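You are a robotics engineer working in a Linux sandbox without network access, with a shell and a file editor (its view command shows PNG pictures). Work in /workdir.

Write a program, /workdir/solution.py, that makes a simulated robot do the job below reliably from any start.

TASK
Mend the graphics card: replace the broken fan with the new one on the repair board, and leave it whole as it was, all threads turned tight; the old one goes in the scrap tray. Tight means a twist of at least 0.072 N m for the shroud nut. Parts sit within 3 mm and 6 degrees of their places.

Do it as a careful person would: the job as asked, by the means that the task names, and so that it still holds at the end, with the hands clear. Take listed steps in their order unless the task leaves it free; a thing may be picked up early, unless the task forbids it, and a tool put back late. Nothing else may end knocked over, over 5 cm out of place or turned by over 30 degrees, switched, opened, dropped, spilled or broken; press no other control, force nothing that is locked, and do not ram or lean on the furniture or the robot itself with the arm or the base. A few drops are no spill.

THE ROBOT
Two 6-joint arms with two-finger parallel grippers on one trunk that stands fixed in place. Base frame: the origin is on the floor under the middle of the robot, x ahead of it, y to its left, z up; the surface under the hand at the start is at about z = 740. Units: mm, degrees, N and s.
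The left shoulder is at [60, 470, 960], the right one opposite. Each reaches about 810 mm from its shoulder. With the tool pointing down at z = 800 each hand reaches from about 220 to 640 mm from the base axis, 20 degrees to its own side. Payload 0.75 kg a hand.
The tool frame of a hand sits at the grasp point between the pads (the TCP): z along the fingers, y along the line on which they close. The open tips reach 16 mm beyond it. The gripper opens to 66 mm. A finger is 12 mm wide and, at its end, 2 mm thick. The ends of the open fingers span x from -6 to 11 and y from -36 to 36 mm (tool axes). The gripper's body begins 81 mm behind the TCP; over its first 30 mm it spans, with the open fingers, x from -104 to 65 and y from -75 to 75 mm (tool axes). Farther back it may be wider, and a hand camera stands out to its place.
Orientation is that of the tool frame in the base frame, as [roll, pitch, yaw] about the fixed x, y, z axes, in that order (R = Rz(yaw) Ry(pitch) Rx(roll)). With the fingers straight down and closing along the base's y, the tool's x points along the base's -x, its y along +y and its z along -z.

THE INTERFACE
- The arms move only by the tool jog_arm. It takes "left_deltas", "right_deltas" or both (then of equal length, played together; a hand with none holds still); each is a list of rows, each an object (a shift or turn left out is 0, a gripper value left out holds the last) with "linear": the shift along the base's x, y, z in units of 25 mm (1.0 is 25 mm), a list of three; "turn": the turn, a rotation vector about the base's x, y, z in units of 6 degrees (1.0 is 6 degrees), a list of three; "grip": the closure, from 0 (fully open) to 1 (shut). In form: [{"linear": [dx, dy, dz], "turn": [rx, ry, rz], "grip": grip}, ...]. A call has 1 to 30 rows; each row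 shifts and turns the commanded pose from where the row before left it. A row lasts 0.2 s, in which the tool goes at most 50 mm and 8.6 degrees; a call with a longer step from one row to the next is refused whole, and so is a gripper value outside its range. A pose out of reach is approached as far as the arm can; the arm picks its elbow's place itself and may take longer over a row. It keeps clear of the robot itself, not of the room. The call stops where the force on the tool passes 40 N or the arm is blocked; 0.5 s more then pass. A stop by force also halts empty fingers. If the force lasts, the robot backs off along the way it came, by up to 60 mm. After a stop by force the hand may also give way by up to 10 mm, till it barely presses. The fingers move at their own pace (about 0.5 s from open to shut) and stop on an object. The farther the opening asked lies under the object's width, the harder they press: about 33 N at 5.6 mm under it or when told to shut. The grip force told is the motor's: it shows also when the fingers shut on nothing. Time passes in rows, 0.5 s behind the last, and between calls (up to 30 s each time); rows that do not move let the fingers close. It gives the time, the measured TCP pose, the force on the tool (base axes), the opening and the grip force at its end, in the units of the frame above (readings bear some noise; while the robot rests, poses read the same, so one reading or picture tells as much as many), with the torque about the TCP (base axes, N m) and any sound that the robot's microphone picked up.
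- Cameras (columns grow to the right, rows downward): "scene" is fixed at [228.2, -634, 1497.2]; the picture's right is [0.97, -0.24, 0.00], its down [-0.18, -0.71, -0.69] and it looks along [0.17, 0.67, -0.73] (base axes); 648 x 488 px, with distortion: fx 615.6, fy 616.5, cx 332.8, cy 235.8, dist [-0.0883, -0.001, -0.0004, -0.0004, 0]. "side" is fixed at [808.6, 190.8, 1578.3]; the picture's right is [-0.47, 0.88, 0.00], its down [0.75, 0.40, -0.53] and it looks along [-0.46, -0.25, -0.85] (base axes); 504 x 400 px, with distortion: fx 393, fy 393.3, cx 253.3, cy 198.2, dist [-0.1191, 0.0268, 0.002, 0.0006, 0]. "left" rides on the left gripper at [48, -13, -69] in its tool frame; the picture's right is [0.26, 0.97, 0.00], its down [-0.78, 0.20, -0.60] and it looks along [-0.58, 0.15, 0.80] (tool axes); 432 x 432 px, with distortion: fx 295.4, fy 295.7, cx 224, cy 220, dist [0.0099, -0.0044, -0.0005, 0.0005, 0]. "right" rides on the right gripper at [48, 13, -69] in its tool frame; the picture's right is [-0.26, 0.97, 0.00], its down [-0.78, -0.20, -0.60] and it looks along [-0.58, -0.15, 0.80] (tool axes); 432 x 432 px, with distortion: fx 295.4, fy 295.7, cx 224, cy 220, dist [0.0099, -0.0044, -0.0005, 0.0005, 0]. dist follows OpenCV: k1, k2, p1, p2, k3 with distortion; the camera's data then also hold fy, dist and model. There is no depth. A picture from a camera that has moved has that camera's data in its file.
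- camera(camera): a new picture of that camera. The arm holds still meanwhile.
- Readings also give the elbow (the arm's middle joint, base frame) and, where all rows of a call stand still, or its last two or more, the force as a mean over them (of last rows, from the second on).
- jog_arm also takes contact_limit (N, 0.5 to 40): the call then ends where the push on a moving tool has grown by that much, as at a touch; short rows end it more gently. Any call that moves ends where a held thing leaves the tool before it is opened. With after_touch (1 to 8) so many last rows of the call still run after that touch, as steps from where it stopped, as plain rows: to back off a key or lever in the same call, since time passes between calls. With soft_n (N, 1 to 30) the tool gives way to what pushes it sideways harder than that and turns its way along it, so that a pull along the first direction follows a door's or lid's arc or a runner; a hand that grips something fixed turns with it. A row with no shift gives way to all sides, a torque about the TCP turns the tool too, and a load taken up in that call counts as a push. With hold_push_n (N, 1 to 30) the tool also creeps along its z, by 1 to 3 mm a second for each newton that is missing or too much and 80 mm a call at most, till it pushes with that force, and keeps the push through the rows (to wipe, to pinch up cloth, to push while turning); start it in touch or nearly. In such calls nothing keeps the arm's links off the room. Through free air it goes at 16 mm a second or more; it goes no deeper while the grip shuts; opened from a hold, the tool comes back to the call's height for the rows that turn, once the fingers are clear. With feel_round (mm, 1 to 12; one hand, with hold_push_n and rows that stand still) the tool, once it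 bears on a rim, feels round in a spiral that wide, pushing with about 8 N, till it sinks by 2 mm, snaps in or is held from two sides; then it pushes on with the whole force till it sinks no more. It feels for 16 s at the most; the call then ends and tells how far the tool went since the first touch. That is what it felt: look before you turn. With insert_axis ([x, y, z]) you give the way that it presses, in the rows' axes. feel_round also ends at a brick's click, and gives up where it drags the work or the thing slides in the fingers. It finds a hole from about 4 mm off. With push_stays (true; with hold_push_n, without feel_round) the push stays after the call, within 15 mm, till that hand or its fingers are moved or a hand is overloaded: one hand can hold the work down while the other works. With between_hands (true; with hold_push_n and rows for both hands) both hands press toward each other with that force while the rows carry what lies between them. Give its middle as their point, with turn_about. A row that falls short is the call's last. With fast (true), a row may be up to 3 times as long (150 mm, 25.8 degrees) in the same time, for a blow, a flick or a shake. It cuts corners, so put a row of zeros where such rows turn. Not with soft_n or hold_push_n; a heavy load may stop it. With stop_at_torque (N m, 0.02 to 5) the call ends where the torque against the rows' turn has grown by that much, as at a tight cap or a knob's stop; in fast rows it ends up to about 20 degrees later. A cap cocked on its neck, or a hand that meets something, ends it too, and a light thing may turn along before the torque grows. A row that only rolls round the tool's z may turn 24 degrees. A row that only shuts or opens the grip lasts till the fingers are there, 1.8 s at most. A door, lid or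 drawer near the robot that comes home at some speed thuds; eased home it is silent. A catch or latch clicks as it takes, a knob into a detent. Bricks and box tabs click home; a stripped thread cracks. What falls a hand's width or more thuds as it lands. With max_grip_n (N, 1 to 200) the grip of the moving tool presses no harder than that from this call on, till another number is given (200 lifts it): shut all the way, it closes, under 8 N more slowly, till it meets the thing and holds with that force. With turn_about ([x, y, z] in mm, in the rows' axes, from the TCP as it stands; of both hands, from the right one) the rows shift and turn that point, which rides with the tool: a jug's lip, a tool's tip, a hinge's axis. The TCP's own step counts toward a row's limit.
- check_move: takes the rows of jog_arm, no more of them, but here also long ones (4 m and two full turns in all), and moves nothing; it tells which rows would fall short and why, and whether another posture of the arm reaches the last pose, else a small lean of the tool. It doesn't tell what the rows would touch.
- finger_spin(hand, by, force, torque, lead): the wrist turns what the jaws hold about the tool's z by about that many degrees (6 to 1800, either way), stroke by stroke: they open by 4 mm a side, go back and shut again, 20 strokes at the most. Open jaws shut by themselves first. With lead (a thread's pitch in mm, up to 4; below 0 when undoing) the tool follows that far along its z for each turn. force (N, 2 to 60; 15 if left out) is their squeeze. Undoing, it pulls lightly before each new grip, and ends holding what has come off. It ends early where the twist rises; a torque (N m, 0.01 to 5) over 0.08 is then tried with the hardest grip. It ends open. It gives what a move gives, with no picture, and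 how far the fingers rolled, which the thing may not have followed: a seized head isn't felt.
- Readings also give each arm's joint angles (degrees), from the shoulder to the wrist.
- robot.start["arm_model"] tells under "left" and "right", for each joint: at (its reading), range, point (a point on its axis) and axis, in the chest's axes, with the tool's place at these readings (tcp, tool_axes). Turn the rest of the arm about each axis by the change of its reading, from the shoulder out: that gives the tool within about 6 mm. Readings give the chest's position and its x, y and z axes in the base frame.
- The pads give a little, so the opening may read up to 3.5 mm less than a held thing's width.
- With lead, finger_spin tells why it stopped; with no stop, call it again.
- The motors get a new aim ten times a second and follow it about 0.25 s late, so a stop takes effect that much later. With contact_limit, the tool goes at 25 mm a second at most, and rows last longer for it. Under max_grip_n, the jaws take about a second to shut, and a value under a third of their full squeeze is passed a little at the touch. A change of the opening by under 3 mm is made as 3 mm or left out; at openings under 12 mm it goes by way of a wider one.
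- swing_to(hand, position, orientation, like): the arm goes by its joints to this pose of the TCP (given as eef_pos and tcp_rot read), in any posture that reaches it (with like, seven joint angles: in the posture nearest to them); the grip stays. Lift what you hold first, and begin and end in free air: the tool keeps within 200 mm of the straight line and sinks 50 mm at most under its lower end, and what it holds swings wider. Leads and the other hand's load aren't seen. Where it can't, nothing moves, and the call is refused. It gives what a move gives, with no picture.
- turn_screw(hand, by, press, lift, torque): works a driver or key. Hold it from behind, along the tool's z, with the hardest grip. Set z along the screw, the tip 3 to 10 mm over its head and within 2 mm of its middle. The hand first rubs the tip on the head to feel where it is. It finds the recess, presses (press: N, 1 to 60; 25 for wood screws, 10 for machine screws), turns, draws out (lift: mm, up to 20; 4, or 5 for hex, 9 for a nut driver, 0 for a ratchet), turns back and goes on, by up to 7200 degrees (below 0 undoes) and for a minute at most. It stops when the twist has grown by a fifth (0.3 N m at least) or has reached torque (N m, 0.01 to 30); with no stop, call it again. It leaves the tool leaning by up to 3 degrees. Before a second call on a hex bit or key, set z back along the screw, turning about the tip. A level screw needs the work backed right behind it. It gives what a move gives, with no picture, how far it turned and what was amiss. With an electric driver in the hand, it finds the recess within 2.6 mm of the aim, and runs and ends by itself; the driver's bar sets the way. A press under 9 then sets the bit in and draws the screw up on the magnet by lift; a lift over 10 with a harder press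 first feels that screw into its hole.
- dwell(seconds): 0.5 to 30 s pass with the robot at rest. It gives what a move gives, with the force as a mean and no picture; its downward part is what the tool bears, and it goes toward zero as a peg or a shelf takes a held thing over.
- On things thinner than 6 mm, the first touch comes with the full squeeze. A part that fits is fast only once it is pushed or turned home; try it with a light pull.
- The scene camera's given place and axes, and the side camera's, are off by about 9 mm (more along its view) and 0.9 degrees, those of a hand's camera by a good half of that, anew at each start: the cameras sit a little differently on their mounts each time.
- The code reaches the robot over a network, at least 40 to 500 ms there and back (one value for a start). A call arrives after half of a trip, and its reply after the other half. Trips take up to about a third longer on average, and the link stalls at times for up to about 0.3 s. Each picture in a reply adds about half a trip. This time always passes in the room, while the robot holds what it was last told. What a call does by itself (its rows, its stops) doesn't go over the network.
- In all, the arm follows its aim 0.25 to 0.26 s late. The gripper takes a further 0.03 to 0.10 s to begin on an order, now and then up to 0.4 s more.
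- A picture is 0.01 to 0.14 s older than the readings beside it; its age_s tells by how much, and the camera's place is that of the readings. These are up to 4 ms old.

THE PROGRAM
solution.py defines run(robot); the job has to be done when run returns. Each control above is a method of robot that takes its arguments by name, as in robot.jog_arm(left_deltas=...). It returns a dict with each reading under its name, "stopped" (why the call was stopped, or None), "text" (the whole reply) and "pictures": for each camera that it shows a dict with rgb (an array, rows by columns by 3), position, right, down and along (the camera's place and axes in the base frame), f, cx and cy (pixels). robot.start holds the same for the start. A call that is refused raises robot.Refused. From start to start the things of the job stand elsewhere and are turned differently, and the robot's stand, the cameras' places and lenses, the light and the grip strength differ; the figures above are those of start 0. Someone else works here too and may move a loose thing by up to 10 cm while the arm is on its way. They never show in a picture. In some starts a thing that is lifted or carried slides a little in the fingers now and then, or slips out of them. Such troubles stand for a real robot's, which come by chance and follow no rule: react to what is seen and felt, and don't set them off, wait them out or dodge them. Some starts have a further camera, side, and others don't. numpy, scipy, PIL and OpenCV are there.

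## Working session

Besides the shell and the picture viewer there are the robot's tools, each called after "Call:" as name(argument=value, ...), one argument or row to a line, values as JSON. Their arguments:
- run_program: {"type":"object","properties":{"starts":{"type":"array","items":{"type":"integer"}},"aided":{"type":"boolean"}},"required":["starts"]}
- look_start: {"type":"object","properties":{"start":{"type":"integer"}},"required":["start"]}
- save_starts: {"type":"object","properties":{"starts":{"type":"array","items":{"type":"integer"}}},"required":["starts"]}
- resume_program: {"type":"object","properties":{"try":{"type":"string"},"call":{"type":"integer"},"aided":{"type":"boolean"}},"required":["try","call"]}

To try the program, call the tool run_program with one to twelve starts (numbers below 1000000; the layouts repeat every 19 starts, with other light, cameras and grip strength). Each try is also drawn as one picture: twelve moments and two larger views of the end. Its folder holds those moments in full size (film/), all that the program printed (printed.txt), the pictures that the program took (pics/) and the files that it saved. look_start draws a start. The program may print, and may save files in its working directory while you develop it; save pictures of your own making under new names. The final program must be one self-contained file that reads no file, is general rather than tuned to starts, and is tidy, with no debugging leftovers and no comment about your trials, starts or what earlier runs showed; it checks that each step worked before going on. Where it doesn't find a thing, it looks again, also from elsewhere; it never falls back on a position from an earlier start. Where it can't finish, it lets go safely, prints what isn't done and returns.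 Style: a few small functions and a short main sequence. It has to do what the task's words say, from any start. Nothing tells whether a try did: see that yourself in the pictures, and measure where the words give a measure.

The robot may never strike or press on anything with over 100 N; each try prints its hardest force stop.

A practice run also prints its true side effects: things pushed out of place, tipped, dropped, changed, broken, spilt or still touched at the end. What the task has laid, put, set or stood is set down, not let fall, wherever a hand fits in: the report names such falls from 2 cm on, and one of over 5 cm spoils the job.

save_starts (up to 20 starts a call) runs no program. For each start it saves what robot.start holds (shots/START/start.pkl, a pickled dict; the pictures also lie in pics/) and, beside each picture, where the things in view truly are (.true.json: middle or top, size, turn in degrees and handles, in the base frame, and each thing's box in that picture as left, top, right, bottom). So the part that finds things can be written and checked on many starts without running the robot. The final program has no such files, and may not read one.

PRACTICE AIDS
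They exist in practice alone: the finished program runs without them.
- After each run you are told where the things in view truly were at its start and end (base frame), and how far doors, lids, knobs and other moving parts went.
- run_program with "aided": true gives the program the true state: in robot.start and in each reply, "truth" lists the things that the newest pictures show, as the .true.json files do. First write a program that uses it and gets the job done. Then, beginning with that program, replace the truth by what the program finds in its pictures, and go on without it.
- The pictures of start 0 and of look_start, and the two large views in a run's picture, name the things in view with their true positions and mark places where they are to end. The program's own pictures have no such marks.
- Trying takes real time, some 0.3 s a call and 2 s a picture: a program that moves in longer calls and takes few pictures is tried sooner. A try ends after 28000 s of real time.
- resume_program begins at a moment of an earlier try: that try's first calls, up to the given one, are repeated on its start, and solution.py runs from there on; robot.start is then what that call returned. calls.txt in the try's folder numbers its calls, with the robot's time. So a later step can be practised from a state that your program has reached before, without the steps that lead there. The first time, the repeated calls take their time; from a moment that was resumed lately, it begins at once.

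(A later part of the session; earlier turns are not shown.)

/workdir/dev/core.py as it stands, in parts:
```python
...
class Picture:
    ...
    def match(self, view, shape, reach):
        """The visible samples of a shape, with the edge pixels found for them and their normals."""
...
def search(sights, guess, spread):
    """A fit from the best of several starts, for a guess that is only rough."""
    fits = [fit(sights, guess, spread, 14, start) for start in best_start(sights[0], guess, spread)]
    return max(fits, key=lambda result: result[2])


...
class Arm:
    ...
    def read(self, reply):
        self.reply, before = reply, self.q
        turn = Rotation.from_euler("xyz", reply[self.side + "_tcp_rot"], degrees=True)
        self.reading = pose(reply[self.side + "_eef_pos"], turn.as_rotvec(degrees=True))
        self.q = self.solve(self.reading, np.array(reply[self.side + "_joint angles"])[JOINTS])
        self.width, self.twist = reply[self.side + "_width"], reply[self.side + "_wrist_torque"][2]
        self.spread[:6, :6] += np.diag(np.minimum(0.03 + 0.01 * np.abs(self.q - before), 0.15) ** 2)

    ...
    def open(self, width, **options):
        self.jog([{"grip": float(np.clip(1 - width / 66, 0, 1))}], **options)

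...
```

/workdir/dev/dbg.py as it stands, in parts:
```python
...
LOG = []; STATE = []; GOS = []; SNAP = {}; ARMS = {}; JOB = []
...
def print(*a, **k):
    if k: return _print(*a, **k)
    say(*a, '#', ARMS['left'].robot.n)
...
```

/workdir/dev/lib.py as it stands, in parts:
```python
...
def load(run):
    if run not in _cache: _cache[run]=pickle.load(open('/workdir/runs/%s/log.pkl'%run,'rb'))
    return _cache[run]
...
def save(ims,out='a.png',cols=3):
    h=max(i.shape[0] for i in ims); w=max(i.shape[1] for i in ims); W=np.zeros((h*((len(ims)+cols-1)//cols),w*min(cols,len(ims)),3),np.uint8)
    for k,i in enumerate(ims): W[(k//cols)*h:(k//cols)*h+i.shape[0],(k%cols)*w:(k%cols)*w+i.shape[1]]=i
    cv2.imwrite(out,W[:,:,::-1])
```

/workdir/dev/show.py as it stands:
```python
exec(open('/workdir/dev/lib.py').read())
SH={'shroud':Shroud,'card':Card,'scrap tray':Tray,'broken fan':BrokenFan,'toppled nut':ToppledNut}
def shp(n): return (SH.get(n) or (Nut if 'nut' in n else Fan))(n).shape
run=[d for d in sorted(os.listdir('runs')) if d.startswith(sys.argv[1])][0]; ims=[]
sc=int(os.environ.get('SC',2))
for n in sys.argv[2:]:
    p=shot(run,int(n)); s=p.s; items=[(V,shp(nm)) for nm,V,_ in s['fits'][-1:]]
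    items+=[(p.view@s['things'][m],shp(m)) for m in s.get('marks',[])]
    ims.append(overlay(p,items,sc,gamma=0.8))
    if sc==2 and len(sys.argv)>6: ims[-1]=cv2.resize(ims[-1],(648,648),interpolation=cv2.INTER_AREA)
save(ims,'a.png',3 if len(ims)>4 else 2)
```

```bash
cd /workdir; awk '/STEP 8/,/STEP 9/' runs/037_start206/log.txt | grep -v "locate\|toppled" | cut -c1-200 | head -120
```

```text
STEP 8 fasten left nut # 367 t 504.2 cpu 26
  choose left nut 16 ('left', 0, 0, 0, 'cramped', np.int64(0))
  choose left nut 32 ('left', 0, 0, 0, 'cramped', np.int64(0))
  refit left nut # 371 0.70 by [-0.02 -0.83 -0.39  0.02  0.02  0.  ] at [ -1.74 125.39  -3.29] [(391, 100, 758, -177, 0), (392, -151, 758, -106, 0)]
  refit left nut # 374 0.00 by [ 0.  0.  0. -0. -0. -0.] at [ -1.74 125.39  -3.29] [(479, 114, 758, 167, 0), (392, -151, 758, -106, 0)]
the left nut is not where it was # 374
  refit left nut # 380 0.68 by [ 0.21 -0.38 -0.8   0.26  0.06  0.  ] at [ 85.21 140.62  -0.8 ] [(479, 114, 758, 167, 0), (392, -151, 758, -106, 0)]
  refit left nut # 382 0.70 by [ 0.1   0.45 -1.01  0.22  0.22  0.  ] at [ 85.3  141.08  -1.81] [(479, 114, 758, 167, 0), (392, -151, 758, -106, 0)]
  choose left nut 16 ('left', 0, 0, 0, 'cramped', 0)
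  choose left nut 32 ('left', 0, 0, 0, 'cramped', 0)
  refit left nut # 385 0.70 by [ 0.04 -0.1  -0.78  0.08  0.03  0.  ] at [ 85.34 140.99  -2.59] [(479, 114, 758, 167, 0), (392, -151, 758, -106, 0)]
  refit left nut # 387 0.70 by [ 0.26 -0.07  0.59 -0.    0.05 -0.  ] at [ 85.6  140.91  -2.  ] [(479, 114, 758, 167, 0), (392, -151, 758, -106, 0)]
  refit left nut # 389 0.70 by [-0.08 -0.05  0.19 -0.12  0.08  0.  ] at [ 85.52 140.86  -1.81] [(479, 114, 758, 167, 0), (392, -151, 758, -106, 0)]
  held  left nut # 391 0.56 by [ 0.25  0.07 -0.08 -0.4   0.04 -0.  ] [(478, 114, 758, 166, 0), (392, -151, 758, -106, 0)]
  held  left nut # 394 0.56 by [-0.   -0.09 -0.17  0.1  -0.06 -0.  ] [(479, 114, 791, 166, 0), (392, -151, 758, -106, 0)]
  held  left nut # 399 0.67 by [ 0.04 -0.02 -0.04  0.11 -0.11 -0.  ] [(392, 42, 823, 166, 0), (392, -151, 758, -106, 0)]
  held  left nut # 402 0.56 by [ 0.04 -0.14 -0.31  0.07 -0.07 -0.  ] [(398, 43, 815, 166, 0), (392, -151, 758, -106, 0)]
pressed left # 404 load [ 3.38 69.78 46.16  0.06  0.04 -0.05] roll 38.0 w 14.4 z 815.4 F [-4.6, 5.5, 6.5] 0.04 [(396, 44, 807, 166, 0), (392, -151, 758, -106, 0)]
  held  left nut # 406 0.50 by [-0.03 -0.04 -0.02  0.13  0.16  0.  ] [(397, 44, 806, 166, 1), (392, -151, 758, -106, 0)]
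  held  left nut # 410 0.59 by [-0.05 -0.08 -0.12 -0.02  0.15  0.  ] [(393, 44, 813, 166, 1), (392, -151, 758, -106, 0)]
pressed left # 413 load [ 0.47 69.11 45.06 -0.07 -0.1   0.07] roll 37.4 w 14.4 z 814.6 F [1.2, -2.0, -0.5] 0.03 [(393, 43, 806, 166, 1), (392, -151, 758, -106, 0)]
  held  left nut # 415 0.55 by [-0.07 -0.05 -0.06  0.04  0.29  0.  ] [(394, 43, 806, 166, 1), (392, -151, 758, -106, 0)]
pressed left # 416 load [ 0.27 69.94 45.68  0.05 -0.12  0.16] roll 37.1 w 14.4 z 815.0 F [9.5, -11.7, -3.8] 0.02 [(393, 44, 807, 166, 1), (392, -151, 758, -106, 0)]
pressed left # 417 load [ 0.45 69.58 45.27 -0.14 -0.22  0.29] roll 37.0 w 14.4 z 814.6 F [1.5, -1.0, 6.9] 0.1 [(393, 44, 806, 166, 1), (392, -151, 758, -106, 0)]
  held  left nut # 419 0.55 by [-0.07 -0.04 -0.04  0.02  0.15  0.  ] [(393, 44, 806, 166, 1), (392, -151, 758, -106, 0)]
pressed left # 420 load [-0.09 68.99 45.34 -0.02 -0.04 -0.08] roll 37.3 w 14.4 z 814.8 F [-4.9, 7.9, 1.4] 0.02 [(393, 44, 807, 166, 1), (392, -151, 758, -106, 0)]
pressed left # 421 load [ 1.17 68.16 45.22 -0.12 -0.14 -0.08] roll 37.3 w 14.4 z 814.7 F [-6.3, 8.5, 5.6] 0.01 [(394, 43, 807, 166, 1), (392, -151, 758, -106, 0)]
  held  left nut # 423 0.54 by [ 0.04 -0.02 -0.04 -0.03  0.19 -0.  ] [(394, 43, 807, 166, 1), (392, -151, 758, -106, 0)]
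pressed left # 424 load [ 1.07 69.32 45.49 -0.05 -0.14 -0.04] roll 37.2 w 14.4 z 815.1 F [9.5, -12.0, -3.2] 0.05 [(394, 44, 807, 166, 1), (392, -151, 758, -106, 0)]
pressed left # 425 load [ 1.49 69.07 45.09 -0.16 -0.14 -0.03] roll 37.2 w 14.4 z 814.7 F [0.9, -0.7, 7.9] 0.02 [(395, 44, 806, 166, 1), (392, -151, 758, -106, 0)]
  held  left nut # 427 0.56 by [-0.06 -0.02 -0.03  0.07  0.29  0.  ] [(395, 44, 806, 166, 1), (392, -151, 758, -106, 0)]
pressed left # 428 load [ 0.38 69.11 45.34  0.13 -0.14  0.01] roll 36.8 w 14.4 z 815.0 F [8.3, -11.6, -2.7] 0.0 [(394, 44, 807, 166, 1), (392, -151, 758, -106, 0)]
pressed left # 429 load [-0.48 68.65 44.55 -0.05 -0.14  0.14] roll 36.6 w 14.4 z 814.2 F [1.3, -2.4, 11.1] 0.04 [(393, 43, 806, 166, 1), (392, -151, 758, -106, 0)]
  held  left nut # 431 0.54 by [-0.05 -0.03 -0.   -0.03  0.14 -0.  ] [(393, 43, 806, 166, 1), (392, -151, 758, -106, 0)]
pressed left # 432 load [ 0.97 68.01 45.35  0.07  0.09 -0.07] roll 36.8 w 14.4 z 814.8 F [-7.1, 9.9, 1.4] -0.01 [(394, 43, 807, 166, 1), (392, -151, 758, -106, 0)]
pressed left # 433 load [ 1.91 67.22 44.82 -0.23 -0.11 -0.04] roll 36.9 w 14.4 z 814.3 F [0.9, -0.9, 11.0] 0.06 [(395, 42, 806, 166, 1), (392, -151, 758, -106, 0)]
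  held  left nut # 435 0.56 by [-0.04 -0.03 -0.01  0.03  0.45  0.  ] [(395, 42, 806, 166, 1), (392, -151, 758, -106, 0)]
pressed left # 436 load [ 0.22 70.29 45.26 -0.04  0.06 -0.12] roll 36.7 w 14.4 z 815.0 F [8.4, -12.1, -2.8] 0.04 [(394, 45, 807, 166, 1), (392, -151, 758, -106, 0)]
pressed left # 437 load [ 0.98 70.02 44.5  -0.14 -0.25 -0.09] roll 36.6 w 14.4 z 814.3 F [2.3, -1.2, 10.4] 0.01 [(394, 45, 806, 166, 1), (392, -151, 758, -106, 0)]
  held  left nut # 439 0.56 by [-0.01 -0.02  0.   -0.06  0.19 -0.  ] [(394, 45, 806, 166, 1), (392, -151, 758, -106, 0)]
pressed left # 440 load [ 0.78 68.95 45.4   0.14 -0.14  0.3 ] roll 35.8 w 14.4 z 815.2 F [-6.1, 9.8, 0.7] -0.02 [(394, 44, 807, 166, 1), (392, -151, 758, -106, 0)]
pressed left # 441 load [ 1.31 68.05 44.85  0.03 -0.35  0.12] roll 35.9 w 14.4 z 814.7 F [1.1, 0.0, 6.7] 0.04 [(394, 43, 806, 166, 1), (392, -151, 758, -106, 0)]
  held  left nut # 443 0.55 by [-0.1   0.01 -0.01  0.28  0.23  0.  ] [(394, 43, 806, 166, 1), (392, -151, 758, -106, 0)]
pressed left # 444 load [ 1.39 69.56 45.03  0.09 -0.04 -0.11] roll 36.3 w 14.4 z 814.9 F [8.5, -12.8, -3.0] 0.0 [(394, 44, 807, 166, 1), (392, -151, 758, -106, 0)]
pressed left # 445 load [ 1.49 69.63 44.63  0.01 -0.04  0.1 ] roll 36.2 w 14.4 z 814.5 F [-2.3, 3.6, 6.2] 0.03 [(394, 44, 806, 166, 1), (392, -151, 758, -106, 0)]
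  held  left nut # 447 0.58 by [-0.   -0.08  0.01 -0.18  0.27 -0.  ] [(395, 44, 806, 166, 1), (392, -151, 758, -106, 0)]
pressed left # 448 load [ 0.36 70.43 45.5  -0.05  0.05  0.19] roll 35.8 w 14.4 z 815.4 F [9.3, -12.2, -3.1] 0.03 [(394, 45, 808, 166, 1), (392, -151, 758, -106, 0)]
pressed left # 449 load [ 0.97 70.69 44.35 -0.05 -0.16  0.21] roll 35.7 w 14.4 z 814.3 F [1.1, -0.8, 7.6] 0.02 [(394, 46, 806, 166, 1), (392, -151, 758, -106, 0)]
  held  left nut # 451 0.60 by [-0.04 -0.15 -0.19 -0.21  0.4  -0.  ] [(394, 45, 806, 166, 1), (392, -151, 758, -106, 0)]
pressed left # 452 load [ 1.24 67.9  45.4  -0.15  0.06  0.13] roll 35.5 w 14.4 z 815.6 F [-7.4, 10.1, 0.8] 0.0 [(394, 43, 808, 166, 1), (392, -151, 758, -106, 0)]
pressed left # 453 load [ 3.39 65.25 45.14 -0.66 -0.33  0.15] roll 35.5 w 14.4 z 815.4 F [-0.4, 0.0, 3.3] 0.03 [(396, 41, 807, 166, 2), (392, -151, 758, -106, 0)]
  held  left nut # 455 0.51 by [-0.13  0.02 -0.05  0.15  0.13  0.  ] [(396, 41, 807, 166, 2), (392, -151, 758, -106, 0)]
pressed left # 456 load [ 1.48 71.62 45.69  0.13 -0.1   0.05] roll 35.5 w 14.4 z 816.3 F [8.3, -11.6, -2.5] 0.02 [(395, 46, 808, 166, 1), (392, -151, 758, -106, 0)]
pressed left # 457 load [ 1.04 71.66 43.71 -0.06 -0.11  0.09] roll 35.5 w 14.4 z 814.3 F [-2.1, 3.8, 7.9] 0.03 [(394, 47, 806, 166, 2), (392, -151, 758, -106, 0)]
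  held  left nut # 459 0.63 by [ 0.09 -0.02  0.1  -0.4   0.11 -0.  ] [(394, 47, 806, 166, 2), (392, -151, 758, -106, 0)]
pressed left # 460 load [ 1.46 71.17 47.33 -0.59 -0.1   0.05] roll 35.5 w 14.4 z 817.7 F [2.7, -4.1, -5.3] -0.05 [(394, 46, 810, 166, 2), (392, -151, 758, -106, 0)]
  held  left nut # 461 0.61 by [ 0.01 -0.06  0.14 -0.33 -0.03  0.  ] [(394, 46, 810, 166, 2), (392, -151, 758, -106, 0)]
  refit shroud # 461 0.73 by [-0.1  -0.05  0.07  0.09 -0.11  0.05] at [-0.03 -0.38 27.79] [(394, -27, 783, -90, 0)]
pressed left # 462 load [ 0.58 71.86 49.58 -0.73 -0.03 -0.07] roll 35.6 w 14.4 z 819.8 F [1.7, -1.6, -4.8] -0.05 [(394, 47, 812, 166, 2), (392, -151, 758, -106, 0)]
  held  left nut # 463 0.63 by [-0.06  0.02  0.07 -0.03  0.12 -0.  ] [(394, 47, 812, 166, 2), (392, -151, 758, -106, 0)]
  refit shroud # 463 0.74 by [-0.44 -0.11  0.12  0.12 -0.14 -0.04] at [-0.37 -0.44 27.84] [(394, -27, 783, -90, 0)]
pressed left # 464 load [ 0.98 71.6  52.86 -0.87  0.11  0.1 ] roll 35.6 w 14.4 z 823.0 F [0.6, -1.2, -4.8] -0.04 [(394, 47, 815, 166, 2), (392, -151, 758, -106, 0)]
  held  left nut # 465 0.62 by [-0.02 -0.01  0.08 -0.12  0.05 -0.  ] [(394, 47, 815, 166, 2), (392, -151, 758, -106, 0)]
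  refit shroud # 465 0.75 by [-0.18 -0.23  0.03  0.09 -0.11 -0.03] at [-0.11 -0.57 27.75] [(394, -27, 783, -90, 0)]
the left nut does not find its thread # 465
  spot left nut [ 85. 140.]
  held  left nut # 467 0.51 by [ 0.01  0.01  0.08 -0.04 -0.01 -0.  ] [(396, 48, 824, 166, 1), (392, -151, 758, -106, 0)]
  held  left nut # 472 0.58 by [-0.12 -0.21  0.69 -1.38 -0.08  0.  ] [(477, 116, 793, 166, 1), (392, -151, 758, -106, 0)]
  held  left nut # 474 0.61 by [-0.02 -0.09  0.18 -0.55 -0.    0.  ] [(478, 115, 769, 166, 1), (392, -151, 758, -106, 0)]
pressed left # 475 load [ 85.4  139.63  -2.9   -0.03   0.19   0.04] roll 45.5 w 14.4 z 766.3 F [-6.8, 7.1, 5.6] 0.03 [(478, 114, 758, 166, 1), (392, -151, 758, -106, 0)]
  refit left nut # 479 0.70 by [ 0.38 -0.21  0.96  1.53  1.85 -0.  ] at [ 85.79 139.42  -1.94] [(479, 113, 758, 166, 0), (392, -151, 758, -106, 0)]
  refit left nut # 487 0.69 by [ 0.08  0.23  0.56 -0.2   0.12 -0.  ] at [ 86.08 138.23   0.56] [(479, 113, 758, 166, 0), (392, -151, 758, -106, 0)]
  refit left nut # 489 0.70 by [-0.16  0.85 -1.8   0.43  0.51  0.  ] at [ 85.91 139.07  -1.25] [(479, 113, 758, 166, 0), (392, -151, 758, -106, 0)]
  choose left nut 16 ('left', 0, 0, 0, 'cramped', 0)
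  choose left nut 32 ('left', 0, 0, 0, 'cramped', 0)
  refit left nut # 492 0.70 by [ 0.24 -0.58 -0.87  0.11  0.04  0.  ] at [ 86.14 138.49  -2.12] [(479, 113, 758, 166, 0), (392, -151, 758, -106, 0)]
  refit left nut # 494 0.70 by [ 0.11  0.6   0.46 -0.06  0.05 -0.  ] at [ 86.25 139.09  -1.66] [(479, 113, 758, 166, 0), (392, -151, 758, -106, 0)]
  refit left nut # 499 0.68 by [ 0.06  0.05  0.22 -0.13  0.06  0.  ] at [ 86.31 139.15  -1.44] [(479, 113, 758, 166, 0), (392, -151, 758, -106, 0)]
  held  left nut # 501 0.58 by [ 0.08 -0.08 -0.17 -0.15 -0.03  0.  ] [(480, 113, 758, 166, 0), (392, -151, 758, -106, 0)]
  held  left nut # 504 0.57 by [-0.04 -0.05 -0.11  0.13 -0.    0.  ] [(481, 113, 794, 166, 1), (392, -151, 758, -106, 0)]
  held  left nut # 509 0.64 by [ 0.23 -0.02  0.06 -0.09 -0.24  0.  ] [(391, 43, 821, 166, 1), (392, -151, 758, -106, 0)]
  held  left nut # 511 0.50 by [-0.08  0.05  0.01  0.12 -0.05 -0.  ] [(397, 43, 813, 166, 1), (392, -151, 758, -106, 0)]
pressed left # 513 load [ 4.65 68.91 45.94 -0.34 -0.23  0.19] roll 37.3 w 14.4 z 815.2 F [-2.5, 2.8, 11.8] 0.02 [(398, 43, 806, 166, 1), (392, -151, 758, -106, 0)]
  held  left nut # 515 0.50 by [-0.05 -0.03 -0.01  0.16  0.27  0.  ] [(398, 43, 807, 166, 0), (392, -151, 758, -106, 0)]
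  held  left nut # 518 0.61 by [-0.04 -0.02 -0.11  0.13  0.22  0.  ] [(393, 43, 814, 166, 0), (392, -151, 758, -106, 0)]
pressed left # 523 load [ 1.04 68.35 45.56 -0.21 -0.24  0.04] roll 36.8 w 14.4 z 814.9 F [1.3, -1.6, 10.5] 0.05 [(394, 42, 806, 166, 1), (392, -151, 758, -106, 0)]
  held  left nut # 525 0.55 by [-0.06  0.01 -0.04  0.16  0.32  0.  ] [(395, 42, 806, 166, 1), (392, -151, 758, -106, 0)]
pressed left # 526 load [ 1.42 69.52 46.64 -0.09 -0.15  0.17] roll 36.7 w 14.4 z 815.6 F [8.5, -12.2, -2.2] 0.03 [(395, 43, 807, 166, 1), (392, -151, 758, -106, 0)]
pressed left # 527 load [ 1.87 69.14 45.81 -0.39 -0.35  0.21] roll 36.7 w 14.4 z 814.8 F [1.7, -1.1, 13.7] 0.04 [(395, 43, 806, 166, 1), (392, -151, 758, -106, 0)]
  held  left nut # 529 0.58 by [ 0.04 -0.1   0.02 -0.25  0.29 -0.  ] [(395, 43, 806, 166, 1), (392, -151, 758, -106, 0)]
pressed left # 530 load [ 1.77 68.37 46.49 -0.03 -0.23 -0.03] roll 36.4 w 14.4 z 815.5 F [-6.8, 9.7, 2.9] 0.0 [(395, 43, 807, 166, 0), (392, -151, 758, -106, 0)]
pressed left # 531 load [ 1.8  67.19 46.1  -0.52 -0.33  0.02] roll 36.4 w 14.4 z 815.1 F [-2.2, 4.5, 10.2] 0.0 [(395, 42, 806, 166, 1), (392, -151, 758, -106, 0)]
  held  left nut # 533 0.50 by [-0.13  0.   -0.29  0.54  0.24  0.  ] [(395, 42, 806, 166, 1), (392, -151, 758, -106, 0)]
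pressed left # 534 load [ 0.78 68.65 46.13 -0.25 -0.19  0.09] roll 36.4 w 14.4 z 815.6 F [9.1, -12.5, -3.1] 0.05 [(394, 43, 807, 166, 1), (392, -151, 758, -106, 0)]
pressed left # 535 load [ 1.15 68.43 45.62 -0.35 -0.29  0.01] roll 36.5 w 14.4 z 815.1 F [1.6, -3.8, 10.7] 0.06 [(394, 43, 806, 166, 1), (392, -151, 758, -106, 0)]
  held  left nut # 537 0.58 by [ 0.04 -0.07 -0.   -0.04  0.16 -0.  ] [(394, 42, 806, 166, 1), (392, -151, 758, -106, 0)]
pressed left # 538 load [ 0.36 69.77 46.14 -0.01 -0.13  0.  ] roll 36.4 w 14.4 z 815.6 F [6.3, -8.9, -4.2] 0.0 [(394, 44, 807, 166, 1), (392, -151, 758, -106, 0)]
pressed left # 539 load [ 0.68 68.29 45.56 -0.5  -0.23  0.15] roll 36.3 w 14.4 z 815.0 F [2.6, -3.1, 11.9] 0.04 [(394, 43, 806, 166, 1), (392, -151, 758, -106, 0)]
  held  left nut # 541 0.58 by [-0.03 -0.01 -0.04  0.06  0.09  0.  ] [(394, 42, 806, 166, 1), (392, -151, 758, -106, 0)]
pressed left # 542 load [ 1.36 68.35 46.09  0.03 -0.13 -0.04] roll 36.4 w 14.4 z 815.6 F [-7.4, 9.4, 1.7] -0.03 [(395, 43, 807, 166, 1), (392, -151, 758, -106, 0)]
pressed left # 543 load [ 2.39 66.85 45.31 -0.47 -0.23  0.01] roll 36.5 w 14.4 z 814.8 F [2.5, -3.9, 11.5] 0.03 [(395, 41, 806, 166, 1), (392, -151, 758, -106, 0)]
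  held  left nut # 545 0.47 by [-0.18  0.04 -0.11  0.63  0.38  0.  ] [(396, 41, 806, 166, 1), (392, -151, 758, -106, 0)]
pressed left # 546 load [ 0.27 69.06 46.18 -0.23 -0.07  0.01] roll 36.5 w 14.4 z 815.7 F [9.0, -11.7, -3.7] 0.02 [(394, 43, 807, 166, 1), (392, -151, 758, -106, 0)]
pressed left # 547 load [ 0.67 68.89 45.27 -0.44 -0.17 -0.05] roll 36.6 w 14.4 z 814.8 F [1.5, -3.0, 11.1] 0.04 [(394, 43, 806, 165, 1), (392, -151, 758, -106, 0)]
  held  left nut # 549 0.58 by [ 0.05 -0.04  0.01 -0.07  0.17 -0.  ] [(394, 43, 806, 165, 1), (392, -151, 758, -106, 0)]
pressed left # 550 load [ 1.35 68.59 46.02 -0.21 -0.2  -0.17] roll 36.5 w 14.4 z 815.6 F [-7.5, 11.0, 1.8] 0.0 [(395, 43, 807, 165, 1), (392, -151, 758, -106, 0)]
pressed left # 551 load [ 2.35 66.2  45.59 -0.6  -0.5  -0.04] roll 36.3 w 14.4 z 815.2 F [-0.7, 3.3, 9.1] 0.04 [(395, 41, 807, 165, 1), (392, -151, 758, -106, 0)]
  held  left nut # 553 0.47 by [-0.09  0.13 -0.07  0.76  0.25  0.  ] [(395, 40, 807, 165, 1), (392, -151, 758, -106, 0)]
pressed left # 554 load [ 1.23 67.81 45.58  0.07 -0.04 -0.13] roll 36.5 w 14.4 z 815.3 F [9.2, -13.0, -3.7] 0.0 [(395, 42, 807, 165, 1), (392, -151, 758, -106, 0)]
pressed left # 555 load [ 1.85 66.85 45.5  -0.63 -0.25 -0.06] roll 36.6 w 14.4 z 815.2 F [-3.2, 3.8, 5.2] -0.02 [(395, 41, 807, 165, 2), (392, -151, 758, -106, 0)]
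  held  left nut # 557 0.43 by [-0.08  0.06 -0.04  0.29  0.22  0.  ] [(395, 41, 807, 165, 2), (392, -151, 758, -106, 0)]
pressed left # 558 load [-0.41 69.68 45.85  0.03 -0.12 -0.07] roll 36.4 w 14.4 z 815.9 F [7.9, -12.1, -3.5] 0.01 [(393, 44, 807, 165, 1), (392, -151, 758, -106, 0)]
pressed left # 559 load [-0.64 68.93 44.98 -0.35 -0.12  0.17] roll 36.2 w 14.4 z 815.0 F [-0.6, 0.5, 7.7] 0.07 [(393, 43, 806, 166, 2), (392, -151, 758, -106, 0)]
  held  left nut # 561 0.56 by [ 0.13 -0.12  0.07 -0.32 -0.    0.  ] [(393, 43, 806, 166, 2), (392, -151, 758, -106, 0)]
pressed left # 562 load [ 0.63 68.05 45.59  0.19  0.19 -0.02] roll 36.3 w 14.4 z 815.4 F [-5.8, 10.1, 1.2] 0.03 [(394, 42, 807, 165, 1), (392, -151, 758, -106, 0)]
pressed left # 563 load [ 2.78 66.61 45.08 -0.2  -0.41  0.14] roll 36.0 w 14.4 z 815.0 F [1.3, -2.0, 7.9] 0.07 [(396, 41, 806, 166, 1), (392, -151, 758, -106, 0)]
  held  left nut # 565 0.51 by [-0.22  0.05 -0.1   0.52  0.34  0.  ] [(396, 41, 806, 165, 1), (392, -151, 758, -106, 0)]
pressed left # 566 load [ 0.35 69.15 46.18  0.11  0.02  0.  ] roll 36.3 w 14.4 z 816.2 F [8.2, -11.3, -3.0] 0.02 [(394, 43, 808, 165, 1), (392, -151, 758, -106, 0)]
pressed left # 567 load [ 1.58 68.25 45.05 -0.29 -0.29  0.07] roll 36.3 w 14.4 z 815.1 F [1.3, -2.2, 8.2] 0.03 [(395, 43, 807, 165, 2), (392, -151, 758, -106, 0)]
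  held  left nut # 569 0.57 by [0.   0.01 0.03 0.01 0.04 0.  ] [(395, 43, 807, 165, 2), (392, -151, 758, -106, 0)]
```

```bash
cd /workdir; cat > dev/t43.py <<'E'
exec(open('/workdir/dev/lib.py').read())
import glob
rows=[]
for f in sorted(sum((glob.glob('/workdir/runs/%s*/log.pkl'%p) for p in sys.argv[1:]),[])):
    run=f.split('/')[-2]; LOG,STATE=pickle.load(open(f,'rb'))
    groups=[]; last=-99
    for s in STATE:
        if not (s['load'] and 'nut' in s['load'] and 'located' in s and s['fits']): continue
        tr=LOG[s['n']][2].get('truth')
        if not tr: continue
        cam=s['located']@s['mount']; H=cam@s['fits'][0][1]
        if s['fits'][0][2]<0.35: H=s['located']@s['grasp']
        if abs(H[0,3])>8 or abs(abs(H[1,3])-69)>8 or H[2,3]>58: continue
        sh=[t for t in tr if t['name']=='fan shroud' and 'centre' in t]; cd=[t for t in tr if t['name']=='graphics card' and 'centre' in t]
        if not sh or not cd or sh[0]['tilt']>0: continue
        o=(np.array(sh[0]['centre'])[:2]+np.array(cd[0]['centre'])[:2]+(4,-1))/2
        nuts=[np.array(t['centre'])-np.r_[o,758] for t in tr if t['name']=='shroud nut' and 'centre' in t]
        t=min(nuts,key=lambda p:norm(p-H[:3,3]))
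        sight=H[:3,3]+(0,0,15)-cam[:3,3]; sight/=norm(sight)
        e=H[:3,3]-t
        if s['n']-last>25: groups.append([])
        last=s['n']; groups[-1].append((s['n'],np.sign(H[1,3]),*e,*sight,t[2],H[2,3],H[0,3]))
    for g in groups:
        g=np.array(g); m=g.mean(0); ga=g[(g[:,8]<49.5)&(g[:,8]>47.5)]
        if len(ga)==0: continue
        rows.append(np.r_[m[1:8],ga[0,9],len(g)])
        if run.startswith('037'): print(run,int(g[0,0]),int(m[1]),'err',m[2:5],'sight',m[5:8],'gauge %.1f'%ga[0,9],len(g))
R=np.array(rows); np.save('/tmp/t43.npy',R)
ey=R[:,2]*R[:,0]; ex=R[:,1]*R[:,0]; ez=R[:,3]; g=R[:,7]
print(len(R),'ey mean %.2f sd %.2f'%(ey.mean(),ey.std()),'ex L %.2f R %.2f sd %.2f'%(R[R[:,0]>0,1].mean(),R[R[:,0]<0,1].mean(),R[:,1].std()),'ez %.2f %.2f'%(ez.mean(),ez.std()),'gauge',g.mean(),g.std())
for nm,v in (('ez',ez),('gauge',g-48)):
    for n2,e in (('ey',ey),('ex',R[:,1])):
        p=np.polyfit(v,e,1); print(n2,'on',nm,p,'res',(e-np.polyval(p,v)).std())
E
python3 dev/t43.py 036 037
```

```text
037_start200 410 1 err [-0.01  0.15 -2.43] sight [ 0.16 -0.51 -0.84] gauge 46.1 3
037_start200 535 -1 err [ 0.79  0.92 -0.93] sight [ 0.17  0.48 -0.86] gauge 47.4 4
037_start201 387 1 err [-0.1  -0.15 -0.71] sight [ 0.09 -0.49 -0.87] gauge 47.7 4
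037_start201 507 -1 err [-0.25  0.57 -2.25] sight [ 0.12  0.53 -0.84] gauge 46.1 4
037_start202 382 1 err [ 0.23 -0.11 -0.35] sight [ 0.15 -0.48 -0.87] gauge 48.3 4
037_start202 502 -1 err [ 0.51  0.53 -0.81] sight [ 0.17  0.48 -0.86] gauge 47.6 4
037_start203 384 1 err [-0.16  1.85 -2.48] sight [ 0.11  0.57 -0.81] gauge 46.4 5
037_start203 525 -1 err [ 0.2   1.34 -2.41] sight [ 0.11  0.53 -0.84] gauge 46.1 5
037_start204 535 1 err [-0.37  0.37 -1.39] sight [ 0.19 -0.47 -0.86] gauge 46.9 4
037_start204 658 -1 err [-0.13  0.9  -0.84] sight [ 0.15  0.46 -0.88] gauge 47.8 4
037_start205 390 1 err [ 1.32 -1.24 -2.58] sight [ 0.17 -0.45 -0.88] gauge 46.0 4
037_start205 508 -1 err [-0.16  0.24 -1.65] sight [ 0.12  0.5  -0.86] gauge 47.0 4
037_start206 402 1 err [ 0.24 -2.27 -3.23] sight [ 0.1  -0.52 -0.85] gauge 45.7 15
037_start206 511 1 err [ 0.26 -1.61 -2.77] sight [ 0.11 -0.54 -0.83] gauge 46.3 15
037_start206 624 1 err [ 0.11 -1.28 -3.11] sight [ 0.09 -0.5  -0.86] gauge 45.4 4
037_start206 749 -1 err [-0.09  0.68 -0.22] sight [ 0.16  0.53 -0.83] gauge 48.0 4
037_start207 392 1 err [ 0.17 -1.19 -3.14] sight [ 0.14 -0.52 -0.85] gauge 45.3 4
037_start207 502 -1 err [-0.01  0.19 -0.67] sight [ 0.11  0.48 -0.87] gauge 47.6 4
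037_start208 416 1 err [ 0.16 -0.78 -1.37] sight [ 0.17 -0.49 -0.85] gauge 46.7 4
037_start208 537 -1 err [ 1.48 -0.56 -1.54] sight [ 0.15 -0.52 -0.84] gauge 47.3 4
037_start209 396 1 err [ 0.37 -1.27 -2.1 ] sight [ 0.14 -0.53 -0.84] gauge 46.2 6
037_start209 530 -1 err [ 0.56 -0.38 -0.34] sight [ 0.16  0.47 -0.87] gauge 47.9 4
037_start210 371 1 err [-0.36 -0.21  0.04] sight [ 0.1  -0.48 -0.87] gauge 48.4 4
037_start210 483 -1 err [-0.15 -0.29 -0.26] sight [ 0.08  0.48 -0.87] gauge 48.3 4
037_start211 395 1 err [ 0.18  0.89 -2.71] sight [ 0.13  0.56 -0.82] gauge 46.1 8
037_start211 527 -1 err [ 0.18  1.4  -3.75] sight [ 0.15  0.54 -0.83] gauge 45.7 10
74 ey mean -0.43 sd 0.82 ex L 0.38 R 0.09 sd 0.50 ez -1.54 0.87 gauge 47.005566622828475 0.7920695055646613
ey on ez [0.3  0.04] res 0.7713501002182502
ex on ez [-0.16  0.  ] res 0.4860425819310374
ey on gauge [ 0.3  -0.14] res 0.7810939595137694
ex on gauge [-0.16  0.08] res 0.48906617011891285
```

```bash
cd /workdir; python3 - <<'E'
import numpy as np
R=np.load('/tmp/t43.npy'); e=R[:,1:3]; s=R[:,4:7]; g=R[:,7]
print('raw rms',np.sqrt((e**2).mean(0)), 'max',np.linalg.norm(e,axis=1).max(), '>1.2:',(np.linalg.norm(e,axis=1)>1.2).mean())
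for top in (47.5,47.8,48,48.3,48.6):
  for k in (0.7,1):
    r=e-k*s[:,:2]/s[:,2:]*(g-top)[:,None]
    print(top,k,np.sqrt((r**2).mean(0)).round(2),r.mean(0).round(2),'along',(r[:,1]*np.sign(s[:,1])).mean().round(2),np.linalg.norm(r,axis=1).max().round(2),(np.linalg.norm(r,axis=1)>1.2).mean().round(2))
E
```

```text
raw rms [0.55995084 0.92258556] max 2.287019013505677 >1.2: 0.35135135135135137
47.5 0.7 [0.52 0.69] [0.19 0.14] along 0.51 1.53 0.16
47.5 1 [0.51 0.65] [0.16 0.18] along 0.41 1.51 0.09
47.8 0.7 [0.51 0.61] [0.15 0.14] along 0.38 1.46 0.12
47.8 1 [0.49 0.55] [0.11 0.19] along 0.24 1.42 0.04
48 0.7 [0.5  0.56] [0.12 0.15] along 0.3 1.42 0.08
48 1 [0.48 0.52] [0.07 0.19] along 0.12 1.38 0.03
48.3 0.7 [0.49 0.51] [0.09 0.15] along 0.17 1.36 0.01
48.3 1 [0.47 0.51] [0.02 0.2 ] along -0.06 1.57 0.04
48.6 0.7 [0.48 0.48] [0.05 0.16] along 0.05 1.32 0.03
48.6 1 [0.47 0.56] [-0.03  0.2 ] along -0.24 1.76 0.04
```

```bash
cd /workdir; cat > dev/t27.py <<'E'
import re,glob,sys
for f in sorted(glob.glob('runs/%s*/log.txt'%sys.argv[1])):
    L=open(f).read().split('\n'); on=False; seq=[]
    for i,l in enumerate(L):
        if l.startswith('STEP'):
            if on: print(f[14:17],name,len(seq),' | '.join(seq[-3:]))
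            on='fasten' in l; seq=[]; name=l.split()[3] if on else ''
        m=re.match(r'rolled (\w+) # (\d+) tool \[(.*?)\] roll (\S+) w (\S+) z \S+ F \[(.*?)\] (\S+) (.*)',l)
        if on and m:
            t=eval(m.group(8)); t=sorted(t,key=lambda v:-v[1]); 
            t=[v for v in t if v[2]>790]; y=(t[0] if name=='left' else t[-1])[3] if t else None
            s=re.search(r'stopped in row (\d+)',L[i-1]) if L[i-1].startswith('  # '+m.group(2)) else None
            seq.append('r%s %s T%s n%s'%(m.group(4),'S'+s.group(1) if s else '--',m.group(7),y))
E
python3 dev/t27.py 037; grep -h "stopped in" runs/037_start200/log.txt | head -3 | cut -c1-300;  awk '/STEP 9/,/STEP 10/' runs/037_start203/log.txt | grep -v "locate\|toppled" | cut -c1-200 | head -16; grep -B3 -A6 "not where" runs/037_start204/log.txt | grep -v "locate\|toppled" | cut -c1-200
```

```text
200 left 9 r132.5 -- T-0.05 n-103 | r-79.6 S10 T-0.11 n169 | r-79.1 S3 T-0.11 n168
200 right 9 r132.7 -- T-0.02 n-31 | r-70.3 S11 T-0.16 n-128 | r-69.1 S3 T-0.12 n-129
201 left 9 r132.9 -- T-0.02 n-106 | r-95.2 S9 T-0.06 n-166 | r-83.0 S8 T0.0 n-167
201 right 9 r132.7 -- T-0.02 n-25 | r110.7 S30 T-0.07 n-120 | r113.0 S3 T-0.15 n-120
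202 left 9 r132.1 -- T0.03 n-98 | r-78.9 S10 T-0.13 n-167 | r-76.3 S3 T-0.06 n-169
202 right 9 r132.2 -- T0.03 n-26 | r-70.2 S11 T-0.13 n-109 | r-64.6 S5 T-0.03 n-111
203 left 9 r132.8 -- T0.0 n-17 | r-73.9 S10 T-0.08 n-103 | r-68.1 S5 T-0.05 n-108
203 right 9 r132.5 -- T0.0 n-7 | r-84.7 S9 T-0.15 n-87 | r-83.9 S3 T-0.13 n-87
204 left 9 r132.6 -- T0.02 n127 | r-79.9 S10 T-0.12 n44 | r-76.9 S4 T-0.04 n43
204 right 9 r132.5 -- T0.05 n-31 | r-80.3 S10 T-0.14 n-110 | r-79.3 S3 T-0.11 n-111
205 left 9 r132.5 -- T0.02 n-81 | r-65.1 S12 T-0.17 n176 | r-63.7 S3 T-0.08 n176
205 right 9 r132.3 -- T-0.01 n-20 | r-69.6 S11 T-0.09 n-105 | r-53.3 S11 T-0.07 n-114
206 left 9 r132.3 -- T0.01 n-124 | r-73.1 S10 T-0.12 n157 | r-72.3 S3 T-0.1 n156
206 right 9 r132.9 -- T-0.04 n-29 | r-80.8 S10 T-0.14 n-113 | r-77.3 S3 T-0.06 n-113
207 left 9 r132.6 -- T0.03 n-103 | r-83.3 S10 T-0.06 n174 | r-82.8 S3 T-0.03 n173
207 right 9 r132.8 -- T-0.01 n-29 | r-87.1 S9 T-0.07 n-109 | r-84.7 S4 T-0.08 n-112
208 left 9 r132.4 -- T0.02 n-123 | r-88.8 S9 T-0.07 n158 | r-86.1 S3 T-0.02 n156
208 right 9 r132.3 -- T-0.02 n-91 | r-83.4 S9 T-0.12 n-171 | r-82.3 S3 T-0.1 n-171
209 left 9 r132.7 -- T0.0 n-103 | r-68.2 S11 T-0.1 n157 | r-67.1 S3 T-0.11 n155
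209 right 9 r133.0 -- T0.04 n-9 | r-82.0 S10 T-0.04 n-84 | r-61.3 S13 T-0.13 n-91
210 left 9 r132.8 -- T0.04 n-105 | r-81.0 S10 T-0.15 n165 | r-80.7 S3 T-0.1 n165
210 right 9 r132.8 -- T0.0 n-24 | r-79.6 S10 T-0.13 n-108 | r-73.7 S5 T-0.09 n-113
211 left 9 r133.3 -- T-0.01 n-19 | r-56.0 S12 T-0.16 n-113 | r-48.4 S6 T-0.02 n-118
211 right 9 r133.1 -- T-0.02 n-40 | r-89.9 S9 T-0.06 n-117 | r-88.9 S3 T-0.13 n-117
  # 502 jog_arm {'stop_at_torque': 0.08000000000000002} ['stopped in row 10 (left hand): the torque grew by the amount asked; the commanded pose is now the measured one']
  # 505 jog_arm {'stop_at_torque': 0.1} ['stopped in row 3 (left hand): the torque grew by the amount asked; the commanded pose is now the measured one']
  # 625 jog_arm {'stop_at_torque': 0.08000000000000002} ['stopped in row 11 (right hand): the torque grew by the amount asked; the commanded pose is now the measured one']
STEP 9 fasten right nut # 491 t 825.6 cpu 27
  choose right nut 16 ('right', 0, 0, 0, 'cramped', np.int64(0))
  choose right nut 32 ('right', 0, 0, 0, 'cramped', np.int64(0))
  refit right nut # 495 0.70 by [ 0.85 -0.74 -1.12 -0.09  0.03  0.  ] at [   1.21 -126.11   -3.62] [(393, -9, 799, -108, 0), (394, -204, 758, -86, 0)]
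  refit right nut # 497 0.00 by [ 0. -0.  0. -0. -0.  0.] at [   1.21 -126.11   -3.62] [(393, -9, 799, -108, 0), (303, -197, 758, -78, 0)]
the right nut is not where it was # 497
  refit right nut # 503 0.69 by [-0.1  -0.28 -0.71 -0.34 -0.16  0.  ] at [ -88.1  -121.28   -0.71] [(393, -9, 799, -108, 0), (303, -197, 758, -78, 0)]
  refit right nut # 505 0.69 by [-0.81  3.33 -3.05 -1.03  0.15  0.  ] at [ -88.9  -117.96   -3.79] [(393, -9, 799, -108, 0), (303, -197, 758, -78, 0)]
  choose right nut 16 ('right', 0, 0, 0, 'cramped', np.int64(0))
  choose right nut 32 ('right', 0, 0, 0, 'cramped', np.int64(0))
  refit right nut # 508 0.70 by [-0.68 -0.25 -0.62 -0.07 -0.02  0.  ] at [ -89.57 -118.23   -4.4 ] [(393, -9, 799, -108, 0), (303, -197, 758, -78, 0)]
  refit right nut # 510 0.70 by [-0.61  0.74  0.76  0.06 -0.04 -0.  ] at [ -90.18 -117.47   -3.66] [(393, -9, 799, -108, 0), (303, -197, 758, -78, 0)]
  refit right nut # 512 0.68 by [ 0.71  0.09  1.13  0.13  0.01 -0.  ] at [ -89.47 -117.35   -2.53] [(393, -9, 799, -108, 0), (303, -197, 758, -78, 0)]
  held  right nut # 514 0.58 by [ 0.23 -0.05  0.02  0.39  0.03  0.  ] [(393, -9, 799, -108, 0), (304, -196, 758, -78, 0)]
  held  right nut # 519 0.54 by [ 0.05  0.06 -0.04  0.12 -0.12 -0.  ] [(393, -9, 799, -108, 0), (302, -199, 791, -78, 1)]
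  held  right nut # 523 0.64 by [-0.04  0.17  0.07  0.51 -0.25 -0.  ] [(393, -9, 799, -108, 0), (392, -146, 821, -78, 1)]
  held  broken fan # 311 0.98 by [-0.   -0.01  0.    0.02  0.01  0.01] [(454, -213, 795, -90, 0)]
  refit scrap tray # 311 0.50 by [ 0.23 -0.02  0.76  0.16 -0.04 -0.24] at [  59.88 -235.45    0.04] [(453, -213, 760, -90, 0)]
the scrap tray is not where it was # 311
  spot broken fan [-90.  30.]
  held  broken fan # 313 1.00 by [-0.01  0.08 -0.02  0.14  0.03  0.01] [(452, -213, 786, -90, 0)]
  held  broken fan # 322 1.00 by [ 0.01  0.01 -0.05 -0.16  0.03 -0.01] [(301, 50, 787, -90, 0)]
  held  broken fan # 326 1.00 by [ 0.   -0.03  0.04  0.03  0.01  0.02] [(304, 50, 762, -90, 0)]
--
  refit left nut # 456 0.70 by [ 0.12  0.23 -0.98  0.09  0.02  0.  ] at [ -2.34 127.22  -3.38] [(391, 149, 758, -178, 0), (391, -102, 758, -107, 0)]
  refit left nut # 459 0.00 by [-0.  0. -0.  0.  0.  0.] at [ -2.34 127.22  -3.38] [(457, 150, 756, -78, 90), (391, -102, 758, -107, 0)]
the left nut is not where it was # 459
  refit left nut # 465 0.46 by [-0.34  0.26 -0.66 -0.02 -0.4  -0.  ] at [ 268.66 -159.74   45.34] [(457, 150, 756, -78, 90), (391, -102, 758, -107, 0)]
```

```bash
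cd /workdir; for r in runs/037* runs/033*; do echo -n "${r#runs/} "; awk '/STEP 1 /,/STEP 2 /' $r/log.txt | grep "refit scrap tray" | awk '{printf "%s ", $6}'; echo -n " | "; awk '/STEP 5/,/STEP 6/' $r/log.txt | grep "refit scrap tray" | awk '{printf "%s ", $6}'; echo; done; python3 dev/show.py 037_start204 311
```

```text
037_start200 1.00 0.45 1.00  | 0.54 1.00 
037_start201 1.00 0.47 1.00  | 1.00 1.00 
037_start202 1.00 0.49 1.00  | 0.94 1.00 
037_start203 1.00 0.46 1.00  | 1.00 1.00 
037_start204 1.00 0.49 1.00  | 0.50 1.00 0.49 0.58 1.00 0.93 1.00 
037_start205 1.00 0.46 1.00  | 0.89 1.00 
037_start206 1.00 1.00  | 0.96 1.00 
037_start207 1.00 1.00  | 0.99 1.00 
037_start208 1.00 0.48 0.80  | 0.78 0.93 
037_start209 1.00 1.00  | 0.91 1.00 
037_start210 1.00 0.46 0.46 1.00  | 0.98 1.00 
037_start211 1.00 0.54 1.00  | 1.00 1.00 
033_start100 1.00 0.48 1.00  | 0.88 1.00 
033_start102 1.00 0.47 1.00  | 0.94 1.00 
033_start11 1.00 0.47 1.00  | 
033_start110 1.00 0.47 1.00  | 0.90 0.89 
033_start112 1.00 0.47 1.00  | 0.99 1.00 
033_start113 1.00 0.48 1.00  | 0.95 1.00 
033_start114 1.00 0.48 0.91  | 0.83 1.00 
033_start115 1.00 1.00  | 0.71 1.00 
033_start116 1.00 0.46 1.00  | 0.91 1.00 
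033_start117 1.00 0.49 0.87  | 0.44 1.00 0.52 1.00 
033_start118 1.00 1.00  | 1.00 1.00 
033_start4 1.00 0.48 1.00  | 0.89 1.00 
```

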